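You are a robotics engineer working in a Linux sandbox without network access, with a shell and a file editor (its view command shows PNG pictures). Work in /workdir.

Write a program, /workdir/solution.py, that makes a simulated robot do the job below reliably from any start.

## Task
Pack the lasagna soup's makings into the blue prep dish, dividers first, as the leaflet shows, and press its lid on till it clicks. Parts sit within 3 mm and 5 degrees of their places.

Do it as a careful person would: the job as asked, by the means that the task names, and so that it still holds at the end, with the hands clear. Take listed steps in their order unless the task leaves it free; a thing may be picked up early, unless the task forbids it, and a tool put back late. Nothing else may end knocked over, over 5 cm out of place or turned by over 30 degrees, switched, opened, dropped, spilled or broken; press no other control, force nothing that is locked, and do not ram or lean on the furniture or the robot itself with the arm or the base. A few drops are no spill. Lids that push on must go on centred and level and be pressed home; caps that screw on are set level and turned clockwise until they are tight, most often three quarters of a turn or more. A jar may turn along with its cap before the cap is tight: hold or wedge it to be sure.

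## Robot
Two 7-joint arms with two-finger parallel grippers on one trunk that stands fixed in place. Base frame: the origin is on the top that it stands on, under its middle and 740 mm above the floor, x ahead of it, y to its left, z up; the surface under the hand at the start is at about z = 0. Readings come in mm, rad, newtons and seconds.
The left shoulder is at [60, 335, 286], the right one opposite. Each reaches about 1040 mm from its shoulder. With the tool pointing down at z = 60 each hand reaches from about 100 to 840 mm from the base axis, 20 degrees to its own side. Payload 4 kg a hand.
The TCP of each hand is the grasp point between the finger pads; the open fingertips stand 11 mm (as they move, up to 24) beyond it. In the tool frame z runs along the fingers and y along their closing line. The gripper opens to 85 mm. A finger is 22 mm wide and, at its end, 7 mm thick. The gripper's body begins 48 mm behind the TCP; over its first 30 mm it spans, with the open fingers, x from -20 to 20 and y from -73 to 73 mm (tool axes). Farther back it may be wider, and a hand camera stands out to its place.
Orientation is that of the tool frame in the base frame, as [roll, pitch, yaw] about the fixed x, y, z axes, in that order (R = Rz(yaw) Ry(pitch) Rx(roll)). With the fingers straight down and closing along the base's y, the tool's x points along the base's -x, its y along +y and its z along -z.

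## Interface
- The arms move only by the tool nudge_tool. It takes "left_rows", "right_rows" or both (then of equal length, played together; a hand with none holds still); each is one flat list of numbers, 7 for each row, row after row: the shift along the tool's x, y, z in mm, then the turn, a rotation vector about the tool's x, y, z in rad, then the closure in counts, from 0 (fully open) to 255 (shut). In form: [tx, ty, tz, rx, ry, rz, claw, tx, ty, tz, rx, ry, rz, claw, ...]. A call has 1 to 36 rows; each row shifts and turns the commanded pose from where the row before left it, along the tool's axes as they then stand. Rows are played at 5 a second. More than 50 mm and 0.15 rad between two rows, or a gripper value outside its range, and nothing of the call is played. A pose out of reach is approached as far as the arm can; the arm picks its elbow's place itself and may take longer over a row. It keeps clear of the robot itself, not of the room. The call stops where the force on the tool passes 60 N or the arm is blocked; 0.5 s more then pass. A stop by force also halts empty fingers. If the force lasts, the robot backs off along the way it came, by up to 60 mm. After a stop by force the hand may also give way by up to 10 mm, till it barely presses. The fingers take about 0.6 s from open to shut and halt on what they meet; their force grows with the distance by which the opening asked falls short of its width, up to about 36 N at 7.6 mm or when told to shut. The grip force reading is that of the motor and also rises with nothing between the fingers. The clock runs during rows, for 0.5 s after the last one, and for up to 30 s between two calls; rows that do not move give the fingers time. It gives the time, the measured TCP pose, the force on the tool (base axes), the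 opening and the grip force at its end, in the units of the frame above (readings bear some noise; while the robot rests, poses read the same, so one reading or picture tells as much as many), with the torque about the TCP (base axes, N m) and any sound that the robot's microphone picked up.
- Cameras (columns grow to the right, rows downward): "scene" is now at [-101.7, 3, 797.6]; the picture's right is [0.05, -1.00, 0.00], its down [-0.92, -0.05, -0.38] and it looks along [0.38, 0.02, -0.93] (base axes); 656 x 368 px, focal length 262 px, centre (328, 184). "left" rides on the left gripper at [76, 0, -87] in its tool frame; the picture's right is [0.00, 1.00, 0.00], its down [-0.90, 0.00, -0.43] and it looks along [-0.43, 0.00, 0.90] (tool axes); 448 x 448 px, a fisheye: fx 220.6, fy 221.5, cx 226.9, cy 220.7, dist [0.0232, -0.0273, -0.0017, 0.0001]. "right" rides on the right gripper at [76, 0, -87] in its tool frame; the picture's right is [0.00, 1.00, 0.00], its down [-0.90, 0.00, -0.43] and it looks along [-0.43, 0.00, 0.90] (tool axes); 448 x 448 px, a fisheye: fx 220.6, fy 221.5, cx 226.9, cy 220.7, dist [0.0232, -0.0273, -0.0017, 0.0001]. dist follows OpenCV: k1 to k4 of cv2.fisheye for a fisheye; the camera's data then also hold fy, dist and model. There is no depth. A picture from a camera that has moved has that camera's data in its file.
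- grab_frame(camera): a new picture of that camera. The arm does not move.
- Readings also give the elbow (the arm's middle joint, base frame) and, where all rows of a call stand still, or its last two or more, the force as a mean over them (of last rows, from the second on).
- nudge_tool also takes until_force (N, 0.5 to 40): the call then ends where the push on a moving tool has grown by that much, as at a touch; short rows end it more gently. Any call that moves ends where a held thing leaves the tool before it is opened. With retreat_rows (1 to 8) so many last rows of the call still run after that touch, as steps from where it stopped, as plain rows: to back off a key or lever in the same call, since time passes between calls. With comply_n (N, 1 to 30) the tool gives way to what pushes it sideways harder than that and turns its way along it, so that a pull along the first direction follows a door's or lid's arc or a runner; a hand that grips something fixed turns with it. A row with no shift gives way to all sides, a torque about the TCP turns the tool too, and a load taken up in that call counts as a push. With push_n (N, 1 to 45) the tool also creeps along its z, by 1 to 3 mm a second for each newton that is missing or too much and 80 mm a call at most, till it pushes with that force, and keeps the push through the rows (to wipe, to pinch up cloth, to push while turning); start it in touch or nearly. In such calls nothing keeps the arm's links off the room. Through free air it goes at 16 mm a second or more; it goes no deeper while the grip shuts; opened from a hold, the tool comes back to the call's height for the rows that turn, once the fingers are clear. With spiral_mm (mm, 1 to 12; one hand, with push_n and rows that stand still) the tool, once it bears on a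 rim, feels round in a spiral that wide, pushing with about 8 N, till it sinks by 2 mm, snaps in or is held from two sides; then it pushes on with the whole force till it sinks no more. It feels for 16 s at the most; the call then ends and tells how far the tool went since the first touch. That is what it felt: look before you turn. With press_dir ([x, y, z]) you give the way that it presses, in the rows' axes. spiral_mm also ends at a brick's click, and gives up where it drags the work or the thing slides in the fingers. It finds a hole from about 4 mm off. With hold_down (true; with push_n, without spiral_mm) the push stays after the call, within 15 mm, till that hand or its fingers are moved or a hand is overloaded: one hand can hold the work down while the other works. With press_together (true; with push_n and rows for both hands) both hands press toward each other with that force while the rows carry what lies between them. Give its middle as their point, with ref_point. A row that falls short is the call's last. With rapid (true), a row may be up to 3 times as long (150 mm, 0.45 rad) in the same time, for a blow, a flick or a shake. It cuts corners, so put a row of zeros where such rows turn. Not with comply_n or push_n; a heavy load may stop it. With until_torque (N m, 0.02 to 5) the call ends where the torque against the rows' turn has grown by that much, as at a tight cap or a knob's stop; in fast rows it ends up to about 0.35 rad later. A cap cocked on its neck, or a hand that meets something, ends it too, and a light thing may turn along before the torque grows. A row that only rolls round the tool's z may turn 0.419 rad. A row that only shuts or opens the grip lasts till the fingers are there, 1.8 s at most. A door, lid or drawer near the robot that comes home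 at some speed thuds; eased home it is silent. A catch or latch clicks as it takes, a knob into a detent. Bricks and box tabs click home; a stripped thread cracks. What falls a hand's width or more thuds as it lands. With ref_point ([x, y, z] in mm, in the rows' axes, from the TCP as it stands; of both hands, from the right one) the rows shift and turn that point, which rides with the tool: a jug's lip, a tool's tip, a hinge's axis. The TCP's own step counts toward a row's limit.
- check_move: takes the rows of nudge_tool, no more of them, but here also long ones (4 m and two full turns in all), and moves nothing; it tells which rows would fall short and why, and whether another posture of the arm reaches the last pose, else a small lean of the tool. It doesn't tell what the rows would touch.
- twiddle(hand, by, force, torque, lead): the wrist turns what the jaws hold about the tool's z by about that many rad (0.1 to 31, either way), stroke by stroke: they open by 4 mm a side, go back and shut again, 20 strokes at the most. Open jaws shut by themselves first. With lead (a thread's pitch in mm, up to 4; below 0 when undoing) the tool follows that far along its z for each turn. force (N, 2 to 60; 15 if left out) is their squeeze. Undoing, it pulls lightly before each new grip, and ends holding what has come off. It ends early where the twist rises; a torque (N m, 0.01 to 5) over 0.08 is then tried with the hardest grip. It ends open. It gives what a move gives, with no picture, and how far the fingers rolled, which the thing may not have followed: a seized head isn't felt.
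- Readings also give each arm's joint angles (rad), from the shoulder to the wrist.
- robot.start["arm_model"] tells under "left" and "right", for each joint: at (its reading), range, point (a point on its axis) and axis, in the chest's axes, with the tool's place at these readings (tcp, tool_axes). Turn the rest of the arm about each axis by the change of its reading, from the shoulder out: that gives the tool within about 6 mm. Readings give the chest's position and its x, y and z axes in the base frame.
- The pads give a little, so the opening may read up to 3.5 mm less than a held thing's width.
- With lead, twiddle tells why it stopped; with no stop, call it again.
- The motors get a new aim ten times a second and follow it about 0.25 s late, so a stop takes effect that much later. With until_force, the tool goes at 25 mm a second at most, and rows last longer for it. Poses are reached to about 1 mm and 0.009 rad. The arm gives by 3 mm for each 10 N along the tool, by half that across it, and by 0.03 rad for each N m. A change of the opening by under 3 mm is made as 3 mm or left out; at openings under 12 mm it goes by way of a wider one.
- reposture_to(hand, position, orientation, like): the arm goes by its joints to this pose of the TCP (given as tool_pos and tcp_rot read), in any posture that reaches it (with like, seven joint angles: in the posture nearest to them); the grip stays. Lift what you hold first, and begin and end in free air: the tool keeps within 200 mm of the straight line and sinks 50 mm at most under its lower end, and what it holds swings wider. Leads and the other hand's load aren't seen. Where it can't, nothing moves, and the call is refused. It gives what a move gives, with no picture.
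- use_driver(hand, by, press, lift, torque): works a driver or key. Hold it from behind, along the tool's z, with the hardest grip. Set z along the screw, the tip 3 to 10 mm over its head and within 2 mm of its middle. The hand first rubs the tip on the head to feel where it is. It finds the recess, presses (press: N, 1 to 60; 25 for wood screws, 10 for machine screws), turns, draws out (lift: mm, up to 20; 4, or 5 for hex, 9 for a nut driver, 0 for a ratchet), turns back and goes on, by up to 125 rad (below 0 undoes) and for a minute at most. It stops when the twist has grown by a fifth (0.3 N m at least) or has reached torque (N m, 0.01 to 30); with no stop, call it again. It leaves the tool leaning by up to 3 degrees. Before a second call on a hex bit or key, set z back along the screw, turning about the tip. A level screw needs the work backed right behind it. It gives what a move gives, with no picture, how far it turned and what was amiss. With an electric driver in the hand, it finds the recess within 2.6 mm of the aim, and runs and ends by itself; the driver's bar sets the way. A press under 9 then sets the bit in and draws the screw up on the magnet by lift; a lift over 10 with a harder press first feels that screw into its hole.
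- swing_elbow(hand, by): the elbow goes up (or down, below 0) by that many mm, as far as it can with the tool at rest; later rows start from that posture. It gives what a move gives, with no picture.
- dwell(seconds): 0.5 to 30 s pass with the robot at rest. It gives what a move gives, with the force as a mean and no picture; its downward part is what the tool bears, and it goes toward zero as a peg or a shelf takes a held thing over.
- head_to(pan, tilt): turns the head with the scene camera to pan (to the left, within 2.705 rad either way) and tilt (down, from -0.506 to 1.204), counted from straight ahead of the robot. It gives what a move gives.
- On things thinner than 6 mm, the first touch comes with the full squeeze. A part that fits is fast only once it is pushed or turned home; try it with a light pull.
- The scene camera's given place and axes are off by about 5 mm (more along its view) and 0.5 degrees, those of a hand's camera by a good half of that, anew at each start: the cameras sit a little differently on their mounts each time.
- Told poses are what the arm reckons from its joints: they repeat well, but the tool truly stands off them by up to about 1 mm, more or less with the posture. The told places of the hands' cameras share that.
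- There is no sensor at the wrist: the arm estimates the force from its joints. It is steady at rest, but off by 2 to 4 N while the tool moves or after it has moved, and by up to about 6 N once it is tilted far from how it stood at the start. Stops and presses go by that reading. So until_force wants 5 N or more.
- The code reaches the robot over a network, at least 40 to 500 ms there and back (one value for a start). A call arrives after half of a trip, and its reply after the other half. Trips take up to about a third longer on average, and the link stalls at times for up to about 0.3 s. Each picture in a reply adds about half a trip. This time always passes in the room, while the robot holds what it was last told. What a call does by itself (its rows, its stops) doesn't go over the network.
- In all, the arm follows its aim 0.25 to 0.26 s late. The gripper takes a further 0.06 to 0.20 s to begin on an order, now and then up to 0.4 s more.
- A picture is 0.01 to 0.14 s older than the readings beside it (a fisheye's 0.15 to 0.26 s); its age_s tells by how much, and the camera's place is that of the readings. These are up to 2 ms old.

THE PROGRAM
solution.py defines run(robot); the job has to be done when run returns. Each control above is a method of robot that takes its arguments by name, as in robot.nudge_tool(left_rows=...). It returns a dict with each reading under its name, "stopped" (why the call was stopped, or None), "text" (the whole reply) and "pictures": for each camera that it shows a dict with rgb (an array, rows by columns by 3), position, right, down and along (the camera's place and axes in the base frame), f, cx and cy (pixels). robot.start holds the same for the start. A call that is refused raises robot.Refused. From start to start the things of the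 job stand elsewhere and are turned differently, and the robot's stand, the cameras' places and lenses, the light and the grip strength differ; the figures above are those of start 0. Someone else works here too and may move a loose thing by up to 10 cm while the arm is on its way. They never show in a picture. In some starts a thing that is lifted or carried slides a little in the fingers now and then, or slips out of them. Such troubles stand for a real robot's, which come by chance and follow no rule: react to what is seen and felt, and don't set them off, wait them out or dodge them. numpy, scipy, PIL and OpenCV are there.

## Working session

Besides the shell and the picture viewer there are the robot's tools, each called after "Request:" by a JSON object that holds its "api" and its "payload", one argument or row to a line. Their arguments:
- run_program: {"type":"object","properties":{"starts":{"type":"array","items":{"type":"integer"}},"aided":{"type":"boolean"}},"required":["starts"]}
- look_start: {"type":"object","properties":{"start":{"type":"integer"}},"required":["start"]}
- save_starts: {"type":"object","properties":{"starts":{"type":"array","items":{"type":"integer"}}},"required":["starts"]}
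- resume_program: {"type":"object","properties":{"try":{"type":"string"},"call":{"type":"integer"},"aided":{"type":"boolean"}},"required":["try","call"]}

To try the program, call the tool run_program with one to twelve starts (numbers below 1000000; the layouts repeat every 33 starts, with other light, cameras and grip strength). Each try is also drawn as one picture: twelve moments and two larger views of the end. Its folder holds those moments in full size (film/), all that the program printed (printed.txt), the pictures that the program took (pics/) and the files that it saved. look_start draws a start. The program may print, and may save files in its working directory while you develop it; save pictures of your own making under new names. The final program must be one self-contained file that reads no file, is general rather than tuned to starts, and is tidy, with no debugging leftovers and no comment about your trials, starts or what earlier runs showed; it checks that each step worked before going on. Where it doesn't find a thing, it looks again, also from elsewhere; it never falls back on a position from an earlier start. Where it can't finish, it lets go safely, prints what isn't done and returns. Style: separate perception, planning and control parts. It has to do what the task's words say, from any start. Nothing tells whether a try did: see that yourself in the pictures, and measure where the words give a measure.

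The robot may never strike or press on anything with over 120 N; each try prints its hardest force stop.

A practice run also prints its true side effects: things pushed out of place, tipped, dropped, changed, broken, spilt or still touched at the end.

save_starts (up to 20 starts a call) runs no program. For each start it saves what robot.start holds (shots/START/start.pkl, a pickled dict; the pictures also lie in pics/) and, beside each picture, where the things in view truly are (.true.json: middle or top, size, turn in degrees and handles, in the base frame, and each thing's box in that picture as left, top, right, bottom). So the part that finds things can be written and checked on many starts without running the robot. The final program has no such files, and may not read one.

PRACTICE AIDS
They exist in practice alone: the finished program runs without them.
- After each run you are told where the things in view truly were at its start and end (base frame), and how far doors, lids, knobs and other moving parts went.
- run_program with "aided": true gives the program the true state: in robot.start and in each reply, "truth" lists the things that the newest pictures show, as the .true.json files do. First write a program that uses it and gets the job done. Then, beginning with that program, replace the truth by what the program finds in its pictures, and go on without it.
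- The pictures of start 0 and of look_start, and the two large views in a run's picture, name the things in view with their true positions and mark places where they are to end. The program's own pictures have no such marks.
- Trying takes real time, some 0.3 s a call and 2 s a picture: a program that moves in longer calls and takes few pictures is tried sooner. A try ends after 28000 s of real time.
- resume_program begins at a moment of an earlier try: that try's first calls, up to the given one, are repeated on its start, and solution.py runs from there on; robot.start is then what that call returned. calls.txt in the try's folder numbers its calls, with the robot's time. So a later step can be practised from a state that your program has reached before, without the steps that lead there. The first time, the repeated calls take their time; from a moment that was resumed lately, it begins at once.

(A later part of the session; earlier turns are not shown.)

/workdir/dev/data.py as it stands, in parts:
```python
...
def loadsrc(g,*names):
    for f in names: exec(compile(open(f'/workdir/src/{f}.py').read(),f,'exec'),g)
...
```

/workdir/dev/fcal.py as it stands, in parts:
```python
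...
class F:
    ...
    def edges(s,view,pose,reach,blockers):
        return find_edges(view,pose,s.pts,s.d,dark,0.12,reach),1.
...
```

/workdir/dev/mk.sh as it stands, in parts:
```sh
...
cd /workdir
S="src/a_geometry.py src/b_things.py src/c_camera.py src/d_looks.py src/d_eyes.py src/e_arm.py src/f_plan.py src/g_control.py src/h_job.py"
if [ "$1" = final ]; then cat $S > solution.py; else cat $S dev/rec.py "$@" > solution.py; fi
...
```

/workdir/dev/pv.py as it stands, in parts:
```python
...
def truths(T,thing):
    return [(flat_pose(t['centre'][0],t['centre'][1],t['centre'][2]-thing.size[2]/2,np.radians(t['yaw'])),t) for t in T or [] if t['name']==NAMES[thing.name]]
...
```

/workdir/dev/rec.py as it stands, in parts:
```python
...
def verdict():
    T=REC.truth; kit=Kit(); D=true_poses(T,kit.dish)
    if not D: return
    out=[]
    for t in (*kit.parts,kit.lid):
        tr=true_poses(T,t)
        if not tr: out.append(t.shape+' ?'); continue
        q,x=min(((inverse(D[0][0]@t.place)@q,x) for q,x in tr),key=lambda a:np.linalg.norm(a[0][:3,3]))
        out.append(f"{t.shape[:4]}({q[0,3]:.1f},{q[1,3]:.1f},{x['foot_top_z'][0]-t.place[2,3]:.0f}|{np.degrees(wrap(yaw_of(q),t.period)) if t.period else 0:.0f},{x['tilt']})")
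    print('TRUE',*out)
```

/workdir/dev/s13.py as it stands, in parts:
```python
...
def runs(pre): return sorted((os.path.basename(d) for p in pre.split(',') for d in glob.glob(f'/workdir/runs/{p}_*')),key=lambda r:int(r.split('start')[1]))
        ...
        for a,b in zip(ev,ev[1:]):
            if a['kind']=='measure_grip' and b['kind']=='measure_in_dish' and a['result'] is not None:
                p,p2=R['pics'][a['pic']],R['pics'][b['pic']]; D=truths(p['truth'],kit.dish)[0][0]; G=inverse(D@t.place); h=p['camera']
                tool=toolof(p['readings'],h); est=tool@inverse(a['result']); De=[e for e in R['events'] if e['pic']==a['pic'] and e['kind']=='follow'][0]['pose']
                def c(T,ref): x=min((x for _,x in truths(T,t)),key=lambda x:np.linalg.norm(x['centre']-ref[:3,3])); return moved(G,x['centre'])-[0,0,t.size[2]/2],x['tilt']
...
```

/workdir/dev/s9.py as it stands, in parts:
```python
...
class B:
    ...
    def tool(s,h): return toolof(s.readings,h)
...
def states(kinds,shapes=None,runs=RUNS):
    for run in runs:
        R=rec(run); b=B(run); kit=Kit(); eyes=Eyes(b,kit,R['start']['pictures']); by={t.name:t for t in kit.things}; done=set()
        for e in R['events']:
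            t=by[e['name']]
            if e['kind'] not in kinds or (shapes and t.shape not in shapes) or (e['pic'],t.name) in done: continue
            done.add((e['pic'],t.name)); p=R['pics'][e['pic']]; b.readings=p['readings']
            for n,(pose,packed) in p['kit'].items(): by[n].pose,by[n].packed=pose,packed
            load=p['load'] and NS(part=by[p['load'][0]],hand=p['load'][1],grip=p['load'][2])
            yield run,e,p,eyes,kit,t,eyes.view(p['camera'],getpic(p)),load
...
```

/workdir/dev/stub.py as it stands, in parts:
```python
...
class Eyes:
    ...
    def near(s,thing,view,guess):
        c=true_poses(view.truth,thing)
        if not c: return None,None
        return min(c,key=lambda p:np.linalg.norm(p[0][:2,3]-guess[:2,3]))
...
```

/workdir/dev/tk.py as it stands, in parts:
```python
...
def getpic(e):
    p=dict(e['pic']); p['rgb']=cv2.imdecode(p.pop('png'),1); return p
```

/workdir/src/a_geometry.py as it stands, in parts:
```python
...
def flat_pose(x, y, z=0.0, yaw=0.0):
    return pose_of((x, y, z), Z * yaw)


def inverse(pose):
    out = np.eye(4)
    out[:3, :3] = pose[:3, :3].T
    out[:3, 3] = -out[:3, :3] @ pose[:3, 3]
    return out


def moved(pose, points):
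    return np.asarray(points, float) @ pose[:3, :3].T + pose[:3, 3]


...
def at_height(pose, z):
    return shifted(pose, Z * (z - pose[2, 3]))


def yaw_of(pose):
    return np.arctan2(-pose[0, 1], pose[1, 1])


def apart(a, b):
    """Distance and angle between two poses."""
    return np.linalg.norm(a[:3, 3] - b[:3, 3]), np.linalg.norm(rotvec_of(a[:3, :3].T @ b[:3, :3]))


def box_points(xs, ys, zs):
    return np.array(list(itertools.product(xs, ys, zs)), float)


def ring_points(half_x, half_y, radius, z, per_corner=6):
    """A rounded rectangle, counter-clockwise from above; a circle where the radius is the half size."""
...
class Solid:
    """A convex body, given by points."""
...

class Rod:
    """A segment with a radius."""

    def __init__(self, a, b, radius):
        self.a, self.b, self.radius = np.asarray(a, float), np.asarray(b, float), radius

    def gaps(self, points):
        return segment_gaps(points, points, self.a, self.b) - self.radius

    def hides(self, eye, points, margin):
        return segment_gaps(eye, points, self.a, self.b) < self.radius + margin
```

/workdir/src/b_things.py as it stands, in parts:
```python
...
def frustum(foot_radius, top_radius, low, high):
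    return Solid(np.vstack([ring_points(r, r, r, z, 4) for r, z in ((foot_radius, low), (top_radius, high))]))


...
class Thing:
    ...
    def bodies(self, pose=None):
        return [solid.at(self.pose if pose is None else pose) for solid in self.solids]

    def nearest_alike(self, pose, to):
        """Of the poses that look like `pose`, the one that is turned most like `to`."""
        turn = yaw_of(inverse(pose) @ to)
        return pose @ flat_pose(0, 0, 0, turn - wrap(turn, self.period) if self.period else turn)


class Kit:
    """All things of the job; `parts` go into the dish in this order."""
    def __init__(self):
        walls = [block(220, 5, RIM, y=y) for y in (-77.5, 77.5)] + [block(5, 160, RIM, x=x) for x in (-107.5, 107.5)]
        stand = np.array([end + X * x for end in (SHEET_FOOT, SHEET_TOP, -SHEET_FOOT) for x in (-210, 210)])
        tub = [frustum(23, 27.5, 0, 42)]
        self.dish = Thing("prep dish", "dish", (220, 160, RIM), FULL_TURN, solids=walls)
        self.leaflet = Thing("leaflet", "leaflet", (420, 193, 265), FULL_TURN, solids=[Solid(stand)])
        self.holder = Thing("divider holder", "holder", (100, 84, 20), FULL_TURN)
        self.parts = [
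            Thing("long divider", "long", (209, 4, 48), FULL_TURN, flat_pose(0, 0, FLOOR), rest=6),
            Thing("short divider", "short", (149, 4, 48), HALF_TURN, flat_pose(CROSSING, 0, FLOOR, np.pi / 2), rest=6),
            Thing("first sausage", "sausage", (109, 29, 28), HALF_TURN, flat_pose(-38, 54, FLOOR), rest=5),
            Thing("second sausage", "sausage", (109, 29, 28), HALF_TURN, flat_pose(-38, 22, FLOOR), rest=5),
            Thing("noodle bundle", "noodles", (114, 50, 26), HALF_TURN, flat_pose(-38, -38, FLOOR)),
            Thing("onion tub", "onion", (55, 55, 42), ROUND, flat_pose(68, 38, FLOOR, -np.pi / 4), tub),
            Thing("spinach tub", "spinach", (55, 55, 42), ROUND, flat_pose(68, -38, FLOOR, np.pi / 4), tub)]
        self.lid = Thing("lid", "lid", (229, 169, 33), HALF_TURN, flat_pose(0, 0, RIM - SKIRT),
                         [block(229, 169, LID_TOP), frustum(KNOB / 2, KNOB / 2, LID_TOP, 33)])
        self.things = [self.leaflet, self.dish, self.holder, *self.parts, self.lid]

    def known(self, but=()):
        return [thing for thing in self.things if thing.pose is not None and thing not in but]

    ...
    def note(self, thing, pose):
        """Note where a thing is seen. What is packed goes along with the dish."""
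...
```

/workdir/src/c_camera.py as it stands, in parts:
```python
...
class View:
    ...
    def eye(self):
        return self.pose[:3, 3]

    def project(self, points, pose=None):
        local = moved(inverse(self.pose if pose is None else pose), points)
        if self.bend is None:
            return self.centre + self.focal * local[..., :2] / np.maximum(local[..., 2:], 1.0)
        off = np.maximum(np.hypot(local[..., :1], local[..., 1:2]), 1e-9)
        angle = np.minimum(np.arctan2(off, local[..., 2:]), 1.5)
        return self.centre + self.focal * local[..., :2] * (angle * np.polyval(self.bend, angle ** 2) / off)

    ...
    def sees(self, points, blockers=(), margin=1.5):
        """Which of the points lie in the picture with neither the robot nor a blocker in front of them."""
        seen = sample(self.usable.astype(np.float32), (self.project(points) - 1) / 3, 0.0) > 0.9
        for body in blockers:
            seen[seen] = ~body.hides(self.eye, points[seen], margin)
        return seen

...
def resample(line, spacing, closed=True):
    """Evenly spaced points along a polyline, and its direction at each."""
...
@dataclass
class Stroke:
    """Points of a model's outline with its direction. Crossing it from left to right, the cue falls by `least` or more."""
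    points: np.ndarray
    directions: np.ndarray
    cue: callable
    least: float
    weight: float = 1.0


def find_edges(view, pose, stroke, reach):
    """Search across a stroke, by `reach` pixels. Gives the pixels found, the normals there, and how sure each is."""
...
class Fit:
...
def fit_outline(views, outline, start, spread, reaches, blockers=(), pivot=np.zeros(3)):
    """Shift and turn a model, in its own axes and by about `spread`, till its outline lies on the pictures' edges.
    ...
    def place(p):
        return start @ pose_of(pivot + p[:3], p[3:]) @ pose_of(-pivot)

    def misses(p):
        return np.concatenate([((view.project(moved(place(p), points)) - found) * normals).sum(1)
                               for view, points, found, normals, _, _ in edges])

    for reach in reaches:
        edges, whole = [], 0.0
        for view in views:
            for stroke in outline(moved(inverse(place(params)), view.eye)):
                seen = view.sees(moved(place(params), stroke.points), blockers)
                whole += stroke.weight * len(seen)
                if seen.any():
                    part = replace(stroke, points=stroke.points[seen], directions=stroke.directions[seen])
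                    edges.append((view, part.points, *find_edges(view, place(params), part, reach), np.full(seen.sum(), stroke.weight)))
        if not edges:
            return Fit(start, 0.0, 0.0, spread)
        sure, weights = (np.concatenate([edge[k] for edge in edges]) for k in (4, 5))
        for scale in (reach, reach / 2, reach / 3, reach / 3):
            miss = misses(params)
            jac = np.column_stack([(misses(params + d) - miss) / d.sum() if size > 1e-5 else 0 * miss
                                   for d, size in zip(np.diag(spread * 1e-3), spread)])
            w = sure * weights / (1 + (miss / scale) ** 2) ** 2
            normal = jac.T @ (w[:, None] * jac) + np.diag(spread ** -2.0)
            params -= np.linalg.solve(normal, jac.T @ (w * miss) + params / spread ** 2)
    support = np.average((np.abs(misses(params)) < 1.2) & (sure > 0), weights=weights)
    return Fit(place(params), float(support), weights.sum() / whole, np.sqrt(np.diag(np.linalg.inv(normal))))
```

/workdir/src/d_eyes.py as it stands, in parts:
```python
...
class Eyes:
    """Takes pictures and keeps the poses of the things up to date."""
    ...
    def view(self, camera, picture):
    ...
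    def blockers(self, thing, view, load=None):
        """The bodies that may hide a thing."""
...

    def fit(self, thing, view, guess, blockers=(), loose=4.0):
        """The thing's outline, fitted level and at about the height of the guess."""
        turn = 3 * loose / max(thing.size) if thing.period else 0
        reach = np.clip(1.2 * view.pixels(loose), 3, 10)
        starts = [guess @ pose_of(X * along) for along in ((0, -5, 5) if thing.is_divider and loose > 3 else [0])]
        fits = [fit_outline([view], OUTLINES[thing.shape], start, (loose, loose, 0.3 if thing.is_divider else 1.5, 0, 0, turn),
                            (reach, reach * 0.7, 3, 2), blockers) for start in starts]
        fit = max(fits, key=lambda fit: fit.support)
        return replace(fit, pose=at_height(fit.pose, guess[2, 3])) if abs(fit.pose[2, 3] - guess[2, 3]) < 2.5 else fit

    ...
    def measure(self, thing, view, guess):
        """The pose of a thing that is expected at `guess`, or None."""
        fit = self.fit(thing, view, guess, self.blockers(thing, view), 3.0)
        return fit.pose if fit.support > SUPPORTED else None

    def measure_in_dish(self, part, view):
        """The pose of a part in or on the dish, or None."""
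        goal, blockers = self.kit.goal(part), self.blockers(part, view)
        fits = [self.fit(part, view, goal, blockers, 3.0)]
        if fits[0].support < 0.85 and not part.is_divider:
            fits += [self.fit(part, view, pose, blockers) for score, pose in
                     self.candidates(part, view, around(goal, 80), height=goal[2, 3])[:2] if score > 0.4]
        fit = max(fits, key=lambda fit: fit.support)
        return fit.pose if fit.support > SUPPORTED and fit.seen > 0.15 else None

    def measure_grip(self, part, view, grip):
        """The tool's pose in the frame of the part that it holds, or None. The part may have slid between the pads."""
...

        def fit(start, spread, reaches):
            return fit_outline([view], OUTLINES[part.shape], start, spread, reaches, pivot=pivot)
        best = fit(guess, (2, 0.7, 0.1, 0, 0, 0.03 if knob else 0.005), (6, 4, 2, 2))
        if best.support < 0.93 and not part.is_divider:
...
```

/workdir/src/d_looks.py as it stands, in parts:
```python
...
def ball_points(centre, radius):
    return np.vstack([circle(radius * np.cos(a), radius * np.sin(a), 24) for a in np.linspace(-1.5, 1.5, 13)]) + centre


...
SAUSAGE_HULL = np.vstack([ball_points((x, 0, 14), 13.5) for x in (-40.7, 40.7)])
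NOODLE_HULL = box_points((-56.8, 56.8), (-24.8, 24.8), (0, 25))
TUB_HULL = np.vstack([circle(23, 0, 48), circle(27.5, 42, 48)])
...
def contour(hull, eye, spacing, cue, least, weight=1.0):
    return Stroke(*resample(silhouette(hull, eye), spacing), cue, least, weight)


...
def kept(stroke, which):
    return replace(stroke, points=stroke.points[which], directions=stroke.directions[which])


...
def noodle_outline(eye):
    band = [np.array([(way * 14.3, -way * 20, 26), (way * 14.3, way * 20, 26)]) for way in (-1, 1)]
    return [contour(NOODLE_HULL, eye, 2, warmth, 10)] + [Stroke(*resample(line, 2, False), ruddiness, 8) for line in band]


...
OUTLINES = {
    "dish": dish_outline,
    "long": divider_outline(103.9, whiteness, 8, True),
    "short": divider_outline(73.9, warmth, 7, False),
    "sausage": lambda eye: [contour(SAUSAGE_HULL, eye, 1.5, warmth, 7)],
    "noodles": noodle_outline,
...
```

View /workdir/view/a.png

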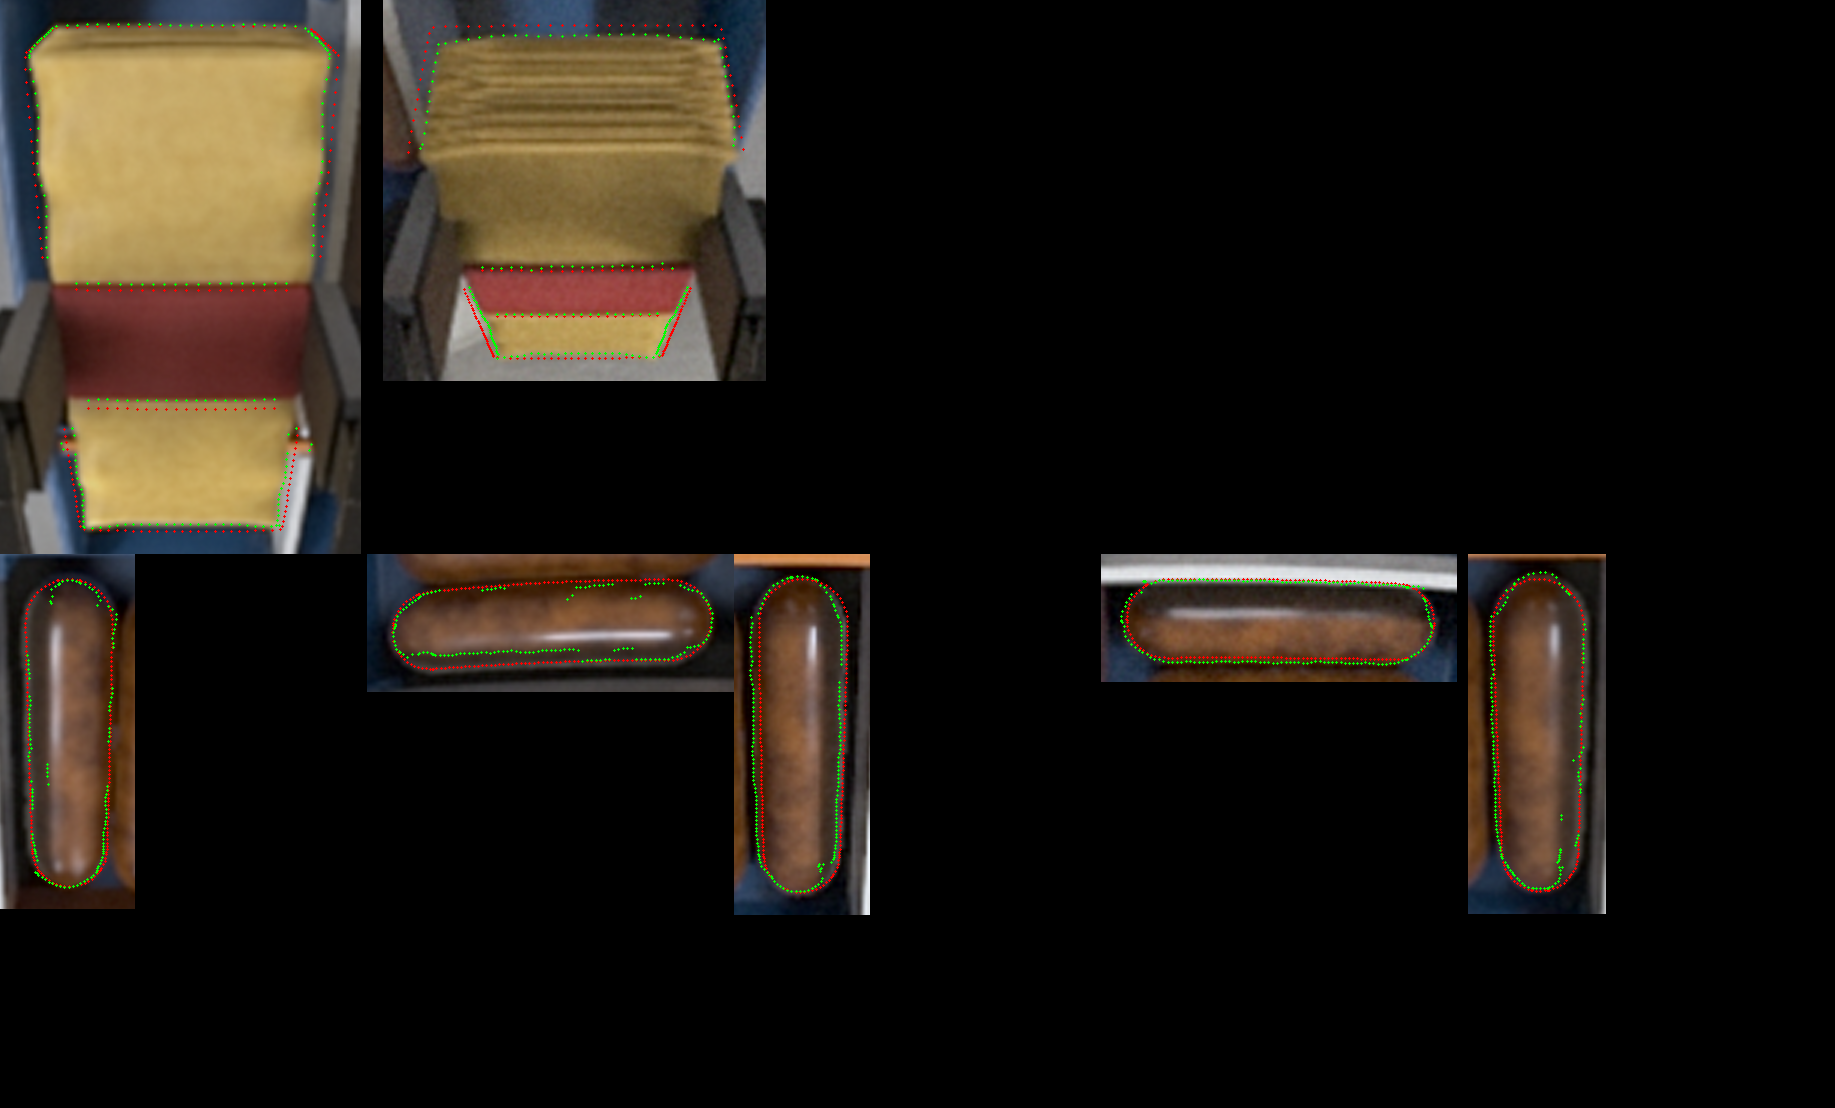

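```bash
cd /workdir/dev; cat > ds.py <<'E'
from s9 import *
from s13 import runs
def replay(pre,kinds,shapes=None):
    """yield run,event,pic,eyes,kit,thing,view,load with the kit as it stood at the picture"""
    for run in runs(pre):
        R=rec(run); b=B(run); kit=Kit(); eyes=None; by={t.name:t for t in kit.things}
        for e in R['events']:
            t=by.get(e['name'])
            if t is None or e['kind'] not in kinds or (shapes and t.shape not in shapes): continue
            if eyes is None: eyes=Eyes(b,kit,R['start']['pictures'])
            p=R['pics'][e['pic']]; b.readings=p['readings']
            for n,(pose,packed) in p['kit'].items(): by[n].pose,by[n].packed=pose,packed
            for f in R['events']:
                if f is e: break
                if f['pic']==e['pic'] and f['kind']=='follow' and f['name']=='prep dish': kit.note(kit.dish,f['pose'])
            load=p['load'] and NS(part=by[p['load'][0]],hand=p['load'][1],grip=p['load'][2])
            yield run,e,p,eyes,kit,t,eyes.view(p['camera'],getpic(p)),load
def true_near(p,t,ref):
    tr=truths(p['truth'],t)
    if not tr: return None,None
    q,T=min(tr,key=lambda x:apart(x[0],ref)[0]); return t.nearest_alike(q,ref),T
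E
cat > s14.py <<'E'
from ds import *
from scipy.optimize import least_squares
data=[]
for run,e,p,eyes,kit,t,v,load in replay('029',['follow','measure','measure_grip','measure_in_dish'],['noodles']):
    q,T=true_near(p,t,t.pose if not load else v.tool@inverse(load.grip))
    if q is None or T['tilt']>0 or (not load and apart(q,t.pose)[0]>30): continue
    data.append((e['kind'],v,q,[] if load else eyes.blockers(t,v)))
print(len(data))
def mk(P):
    hx,hy,lo,hi,bw,bz=P; H=box_points((-hx,hx),(-hy,hy),(lo,hi))
    def outline(eye):
        band=[np.array([(way*bw,-way*20,bz),(way*bw,way*20,bz)]) for way in(-1,1)]
        return [contour(H,eye,2,warmth,10)]+[Stroke(*resample(l,2,False),ruddiness,8) for l in band]
    return outline
P=np.array([56.8,24.2,0.5,24.5,14.3,26])
for it in range(4):
    A=[];b=[]; sup={}
    for kind,v,q,bl in data:
        f=fit_outline([v],mk(P),q,(1,1,.3,0,0,.02),(4,3,2),bl); sup.setdefault(kind,[]).append(f.support); eye=moved(inverse(f.pose),v.eye)
        for k,st in enumerate(mk(P)(eye)):
            ok=v.sees(moved(f.pose,st.points),bl)
            if not ok.any(): continue
            st=kept(st,ok); fo,n,w=find_edges(v,f.pose,st,3); X0=st.points; r=lambda X:((v.project(moved(f.pose,X))-fo)*n).sum(1); r0=r(X0)
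            J=np.zeros((len(X0),6))
            if k==0:
                J[:,0]=r(X0+X*X0[:,:1]/P[0]*.1)-r0; J[:,1]=r(X0+Y*X0[:,1:2]/P[1]*.1)-r0; s=(X0[:,2:]-P[2])/(P[3]-P[2]); J[:,2]=r(X0+Z*(1-s)*.1)-r0; J[:,3]=r(X0+Z*s*.1)-r0
            else: J[:,4]=r(X0+X*np.sign(X0[:,:1])*.1)-r0; J[:,5]=r(X0+Z*.1)-r0
            w=np.sqrt(w/(1+r0**2)); A.append(J*10*w[:,None]); b.append(r0*w)
    P=P-1.5*np.linalg.lstsq(np.vstack(A),np.concatenate(b),rcond=None)[0]; print(P,{k:np.round([min(s),np.mean(s)],2).tolist() for k,s in sup.items()})
E
python s14.py
```

```text
72
[56.47 24.52  1.06 24.33 13.76 25.13] {'follow': [0.72, 0.87], 'measure': [0.55, 0.66], 'measure_grip': [0.47, 0.77], 'measure_in_dish': [0.5, 0.78]}
[56.4  24.72  1.44 24.16 13.8  24.94] {'follow': [0.96, 0.99], 'measure': [0.75, 0.9], 'measure_grip': [0.55, 0.74], 'measure_in_dish': [0.7, 0.92]}
[56.45 24.82  1.71 24.07 13.79 24.88] {'follow': [0.95, 0.99], 'measure': [0.8, 0.94], 'measure_grip': [0.61, 0.72], 'measure_in_dish': [0.69, 0.94]}
[56.49 24.86  1.81 24.03 13.79 24.86] {'follow': [0.94, 0.99], 'measure': [0.82, 0.95], 'measure_grip': [0.64, 0.73], 'measure_in_dish': [0.69, 0.95]}
```

```bash
cd /workdir/dev; cat > s15.py <<'E'
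from ds import *
data=[]
for run,e,p,eyes,kit,t,v,load in replay('029',['follow','measure','measure_in_dish'],['sausage']):
    q,T=true_near(p,t,t.pose)
    if q is None or apart(q,t.pose)[0]>30: continue
    q=at_height(q,T['foot_top_z'][0]); Dt=truths(p['truth'],kit.dish)
    if e['kind']=='measure_in_dish': q=kit.dish.pose@inverse(kit.dish.nearest_alike(Dt[0][0],kit.dish.pose))@q
    data.append((e['kind'],v,q,eyes.blockers(t,v)))
def rat(c): return lambda rgb: np.log((rgb[...,0]+c)/(rgb[...,2]+c))
def cap(c,m): return lambda rgb: np.clip(np.log((rgb[...,0]+c)/(rgb[...,2]+c)),-m,m)
rng=np.random.default_rng(0)
for name,cue,least in [('warm',warmth,7),('r6',rat(6),.1),('r20',rat(20),.07),('r50',rat(50),.05),('cap20',cap(20,.3),.07)]:
  for L,r in [(40.7,13.5),(40.7,14.2)]:
    H=np.vstack([ball_points((x,0,14),r) for x in(-L,L)]); E={}
    for kind,v,q,bl in data:
        f=fit_outline([v],lambda eye:[contour(H,eye,1.5,cue,least)],q@flat_pose(*rng.normal(0,1.5,2),0,rng.normal(0,.02)),(3,3,.02,0,0,.08),(5,4,3,2),bl); d=inverse(q)@f.pose; eye=moved(inverse(q),v.eye)
        E.setdefault(kind,[]).append([d[0,3]*np.sign(eye[0]),d[1,3],np.degrees(yaw_of(d)),f.support])
    print(name,L,r,*[f"| {k[-7:]} mx {np.mean(a,0)[0]:.1f} sd {np.std(a,0)[:3].round(1)} max {np.abs(a).max(0)[:2].round(1)} sup {np.min(a,0)[3]:.2f} {np.mean(a,0)[3]:.2f}" for k,a in E.items()])
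E
python s15.py
```

```text
warm 40.7 13.5 | follow mx 0.3 sd [0.7 0.5 0.3] max [1.7 1.5] sup 0.90 0.99 | measure mx 0.2 sd [0.4 0.5 0.3] max [0.8 1.7] sup 0.74 0.87 | in_dish mx 0.5 sd [0.7 1.  0.8] max [1.8 2.9] sup 0.00 0.82
warm 40.7 14.2 | follow mx -0.5 sd [0.6 0.6 1.1] max [1.7 1.4] sup 0.55 0.68 | measure mx -0.5 sd [0.4 0.6 0.7] max [1.3 1.4] sup 0.38 0.45 | in_dish mx 0.6 sd [0.7 1.5 1.6] max [2.2 4.8] sup 0.00 0.70
r6 40.7 13.5 | follow mx -0.3 sd [0.6 0.4 0.7] max [1.5 1.2] sup 0.56 0.77 | measure mx -0.3 sd [0.4 0.7 0.5] max [1.  1.9] sup 0.38 0.50 | in_dish mx -0.3 sd [1.2 1.3 0.8] max [3.3 2.9] sup 0.00 0.74
r6 40.7 14.2 | follow mx -0.6 sd [1.  0.9 1.5] max [2.9 1.7] sup 0.40 0.47 | measure mx -0.6 sd [0.8 1.5 1. ] max [2.2 2.5] sup 0.29 0.39 | in_dish mx -0.4 sd [1.3 1.4 1. ] max [2.7 2.8] sup 0.00 0.69
r20 40.7 13.5 | follow mx -0.2 sd [0.6 0.5 0.7] max [1.5 1.3] sup 0.53 0.81 | measure mx -0.3 sd [0.4 0.6 0.5] max [1.  1.5] sup 0.39 0.55 | in_dish mx -0.2 sd [1.1 1.2 0.7] max [2.9 2.1] sup 0.00 0.80
r20 40.7 14.2 | follow mx -0.1 sd [1.2 1.  1.4] max [2.5 2.4] sup 0.41 0.47 | measure mx -0.4 sd [1.  1.3 0.9] max [3.1 2.6] sup 0.26 0.40 | in_dish mx -0.1 sd [1.1 1.5 1.1] max [2.4 3.3] sup 0.00 0.70
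r50 40.7 13.5 | follow mx -0.1 sd [0.6 0.5 0.6] max [1.4 1.4] sup 0.61 0.88 | measure mx -0.2 sd [0.4 0.6 0.5] max [0.9 1.7] sup 0.37 0.63 | in_dish mx 0.1 sd [0.9 1.2 0.6] max [2.2 2.3] sup 0.00 0.83
r50 40.7 14.2 | follow mx -0.6 sd [0.8 1.1 1.2] max [2.4 2. ] sup 0.44 0.49 | measure mx -0.6 sd [0.7 1.3 0.5] max [2.5 2.4] sup 0.33 0.40 | in_dish mx 0.2 sd [1.  1.3 1. ] max [1.9 2.4] sup 0.00 0.71
cap20 40.7 13.5 | follow mx 0.5 sd [0.7 0.5 0.3] max [1.8 1.4] sup 0.73 0.96 | measure mx 0.2 sd [0.5 0.4 0.4] max [0.9 1.5] sup 0.64 0.87 | in_dish mx 0.2 sd [1.3 1.2 0.7] max [3.1 2.8] sup 0.00 0.69
cap20 40.7 14.2 | follow mx -0.1 sd [0.7 0.5 0.5] max [1.3 1.3] sup 0.66 0.88 | measure mx -0.6 sd [0.4 0.9 0.9] max [1.5 1.7] sup 0.43 0.50 | in_dish mx 0.3 sd [1.3 1.5 1.2] max [2.6 3.5] sup 0.00 0.65
```

```bash
cd /workdir; python - <<'E'
s=open('src/d_looks.py').read()
s=s.replace("NOODLE_HULL = box_points((-56.8, 56.8), (-24.8, 24.8), (0, 25))","NOODLE_HULL = box_points((-56.5, 56.5), (-24.6, 24.6), (1.5, 24.1))")
s=s.replace('''[np.array([(way * 14.3, -way * 20, 26), (way * 14.3, way * 20, 26)]) for way in (-1, 1)]
    return [contour(NOODLE_HULL, eye, 2, warmth, 10)] +''','''[np.array([(way * 13.8, -way * 20, 25), (way * 13.8, way * 20, 25)]) for way in (-1, 1)]
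    return [replace(contour(NOODLE_HULL, eye, 2, warmth, 10), slack=1.0)] +''')
open('src/d_looks.py','w').write(s)
s=open('src/c_camera.py').read()
s=s.replace("    weight: float = 1.0\n","    weight: float = 1.0\n    slack: float = 0.5  # how far, in mm, the real edge may stray from it\n")
s=s.replace('''                               for view, points, found, normals, _, _ in edges])''','''                               for view, points, found, normals, *_ in edges])''')
s=s.replace('''                    edges.append((view, part.points, *find_edges(view, place(params), part, reach), np.full(seen.sum(), stroke.weight)))''','''                    slack = stroke.slack * view.focal[0] / np.linalg.norm(moved(place(params), part.points) - view.eye, axis=1)
                    edges.append((view, part.points, *find_edges(view, place(params), part, reach),
                                  np.full(seen.sum(), stroke.weight), np.maximum(slack, 1.2)))''')
s=s.replace("sure, weights = (np.concatenate([edge[k] for edge in edges]) for k in (4, 5))","sure, weights, slack = (np.concatenate([edge[k] for edge in edges]) for k in (4, 5, 6))")
s=s.replace("(np.abs(misses(params)) < 1.2)","(np.abs(misses(params)) < slack)")
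s=s.replace('''class Stroke:''','''class Stroke:''')
open('src/c_camera.py','w').write(s)
s=open('src/a_geometry.py').read()
s=s.replace('''class Rod:''','''class Backdrop:
    """A body that spoils the edges of whatever is seen in front of it, too."""

    def __init__(self, body):
        self.body = body

    def hides(self, eye, points, margin):
        return self.body.hides(eye, eye + 4 * (points - eye), margin)


class Rod:''')
open('src/a_geometry.py','w').write(s)
s=open('src/b_things.py').read()
s=s.replace('''        tub = [frustum(23, 27.5, 0, 42)]
''','''        tub = [frustum(23, 27.5, 0, 42)]
        link = [Solid(np.vstack([ring_points(r, r, r, way * x, 3)[:, [2, 0, 1]] + 14 * Z
                                 for x, r in ((41, 13.7), (50, 10.5), (54.5, 4)) for way in (-1, 1)]))]
''').replace("FLOOR), rest=5)","FLOOR), link, 5)")
open('src/b_things.py','w').write(s)
s=open('src/d_eyes.py').read()
s=s.replace('''    def fit(self, thing, view, guess, blockers=(), loose=4.0):''','''    def fit(self, thing, view, guess, blockers=(), loose=4.0, float_by=1.5):''').replace("0.3 if thing.is_divider else 1.5","0.3 if thing.is_divider else float_by")
s=s.replace("fits = [self.fit(part, view, goal, blockers, 3.0)]","fits = [self.fit(part, view, goal, blockers, 3.0, 0.02)]").replace('''            fits += [self.fit(part, view, pose, blockers) for score, pose in''','''            fits += [self.fit(part, view, pose, blockers, 4.0, 0.02) for score, pose in''')
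s=s.replace('''
        def fit(start, spread, reaches):
            return fit_outline([view], OUTLINES[part.shape], start, spread, reaches, pivot=pivot)''','''        alike = [Backdrop(body) for near in self.kit.known([part]) if near.shape == part.shape for body in near.bodies()]

        def fit(start, spread, reaches):
            return fit_outline([view], OUTLINES[part.shape], start, spread, reaches, alike, pivot)''')
open('src/d_eyes.py','w').write(s)
E
cd dev; cat > s16.py <<'E'
from ds import *
loadsrc(globals(),'f_plan')
pre=sys.argv[1]; E={}
for run,e,p,eyes,kit,t,v,load in replay(pre,['measure','measure_grip','measure_in_dish'],sys.argv[2:]):
    k=e['kind']; tag=f"{run[-7:]} {e['pic']} {k} {t.name}"
    if k=='measure_grip':
        if ('g',run,t.name,p['kit'][t.name][0].tobytes()) not in E.setdefault('_',{}): E['_']['g',run,t.name,p['kit'][t.name][0].tobytes()]=load.grip
        g=eyes.measure_grip(t,v,E['_']['g',run,t.name,p['kit'][t.name][0].tobytes()]); est=None if g is None else v.tool@inverse(g)
    elif k=='measure': est=eyes.measure(t,v,e['args'][0])
    else: est=eyes.measure_in_dish(t,v)
    ref=est if est is not None else t.pose
    q,T=true_near(p,t,ref)
    if q is None: continue
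    if est is None: print('NONE',tag,'true off',round(apart(q,ref)[0]),T['tilt']); continue
    d=moved(inverse(est),T['centre'])-[0,0,t.size[2]/2]; tilt=np.degrees(np.arccos(min(est[2,2],1)))
    if np.abs(d[:2]).max()>2.3 or abs(d[2])>2.5: print('off',tag,d.round(1),'tilt',round(tilt),T['tilt'])
    E.setdefault((k,t.name[:12]),[]).append(d*[np.sign(moved(inverse(est),v.eye)[0]),1,1])
E.pop('_',0)
for k,a in sorted(E.items()): print(*k,len(a),'mean',np.mean(a,0).round(1),'sd',np.std(a,0).round(1))
E
python s16.py 029
```

```text
NONE _start1 36 measure_in_dish spinach tub true off 1 0
off _start2 4 measure_grip long divider [-2.6 -0.  -6.8] tilt 0 0
off _start2 5 measure_grip long divider [-2.3  0.5 -7.1] tilt 0 0
off _start2 6 measure_grip long divider [-3.1  0.7 -6.9] tilt 0 0
off _start2 7 measure_grip long divider [-3.5 -0.1 -6.3] tilt 0 0
off _start2 8 measure_grip long divider [-2.5  0.  -7. ] tilt 0 0
off _start2 24 measure_grip second sausage [ 0.7 -0.3  2.9] tilt 15 12
NONE _start2 30 measure noodle bundle true off 56 0
off _start2 35 measure_grip noodle bundle [-0.6  0.5  3. ] tilt 0 0
off _start3 38 measure_in_dish second sausage [0.1 3.3 0. ] tilt 0 0
NONE _start3 38 measure_in_dish spinach tub true off 1 0
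off _start4 11 measure_in_dish short divider [2.4 0.9 0. ] tilt 0 0
off _start4 28 measure_grip noodle bundle [-3.3 -0.3  1.3] tilt 0 1
NONE _start4 36 measure spinach tub true off 69 0
NONE _start5 39 measure_in_dish second sausage true off 1 0
NONE _start5 39 measure_in_dish spinach tub true off 2 0
off _start6 19 measure_grip second sausage [0.2 0.5 2.6] tilt 7 6
NONE _start6 33 measure spinach tub true off 99 0
NONE _start7 24 measure noodle bundle true off 76 0
NONE _start9 59 measure_in_dish second sausage true off 3 0
off start11 13 measure first sausage [-0.  -0.1  3. ] tilt 0 0
NONE start11 17 measure_in_dish first sausage true off 0 0
off start11 20 measure_grip second sausage [-0.4 -0.3  4.5] tilt 9 5
NONE start14 33 measure spinach tub true off 94 0
NONE start14 40 measure_in_dish second sausage true off 1 0
NONE start14 40 measure_in_dish spinach tub true off 1 0
NONE start15 21 measure_in_dish second sausage true off 0 0
measure first sausag 12 mean [0.1 0.2 0.2] sd [0.4 0.6 0.8]
measure lid 15 mean [ 0.4 -0.1  0.5] sd [0.4 0.6 0. ]
measure long divider 12 mean [ 0.3 -0.1 -0. ] sd [0.5 0.6 0. ]
measure noodle bundl 13 mean [-0.8  0.  -0. ] sd [0.6 0.4 0. ]
measure onion tub 12 mean [ 0.5  0.  -0. ] sd [0.5 0.4 0. ]
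measure second sausa 15 mean [-0.   0.2 -0. ] sd [0.4 0.6 0. ]
measure short divide 12 mean [ 0.1  0.  -0. ] sd [0.5 0.6 0. ]
measure spinach tub 12 mean [-0.   0.1 -0. ] sd [0.4 0.5 0. ]
measure_grip first sausag 24 mean [-0.7 -0.  -0.5] sd [0.4 0.5 0.6]
measure_grip lid 27 mean [ 0.5 -0.   0.4] sd [0.4 0.4 0.5]
measure_grip long divider 27 mean [-0.2  0.1 -1.4] sd [1.3 0.5 2.6]
measure_grip noodle bundl 24 mean [ 0.2 -0.   0.7] sd [1.1 0.8 1.1]
measure_grip onion tub 24 mean [0.1 0.  0.2] sd [0.7 0.3 0.7]
measure_grip second sausa 48 mean [-0.4  0.1 -0.1] sd [0.6 0.4 1.3]
measure_grip short divide 24 mean [ 0.  -0.1  0. ] sd [0.7 0.5 0.6]
measure_grip spinach tub 24 mean [0.2 0.  0.2] sd [0.3 0.4 0.5]
measure_in_dish first sausag 22 mean [-0.3  0.3 -0. ] sd [0.7 0.6 0. ]
measure_in_dish lid 12 mean [ 0.3 -0.   0.8] sd [0.7 0.5 0.5]
measure_in_dish long divider 24 mean [ 0.4  0.  -0. ] sd [0.8 0.4 0. ]
measure_in_dish noodle bundl 24 mean [-0.   0.1 -0. ] sd [0.7 0.6 0. ]
measure_in_dish onion tub 24 mean [-0.   0.2 -0. ] sd [0.5 0.6 0. ]
measure_in_dish second sausa 19 mean [-0.6 -0.  -0. ] sd [0.8 1.2 0. ]
measure_in_dish short divide 24 mean [ 0.2 -0.  -0. ] sd [1.  0.5 0. ]
measure_in_dish spinach tub 20 mean [ 0.2  0.2 -0. ] sd [0.5 0.7 0. ]
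```

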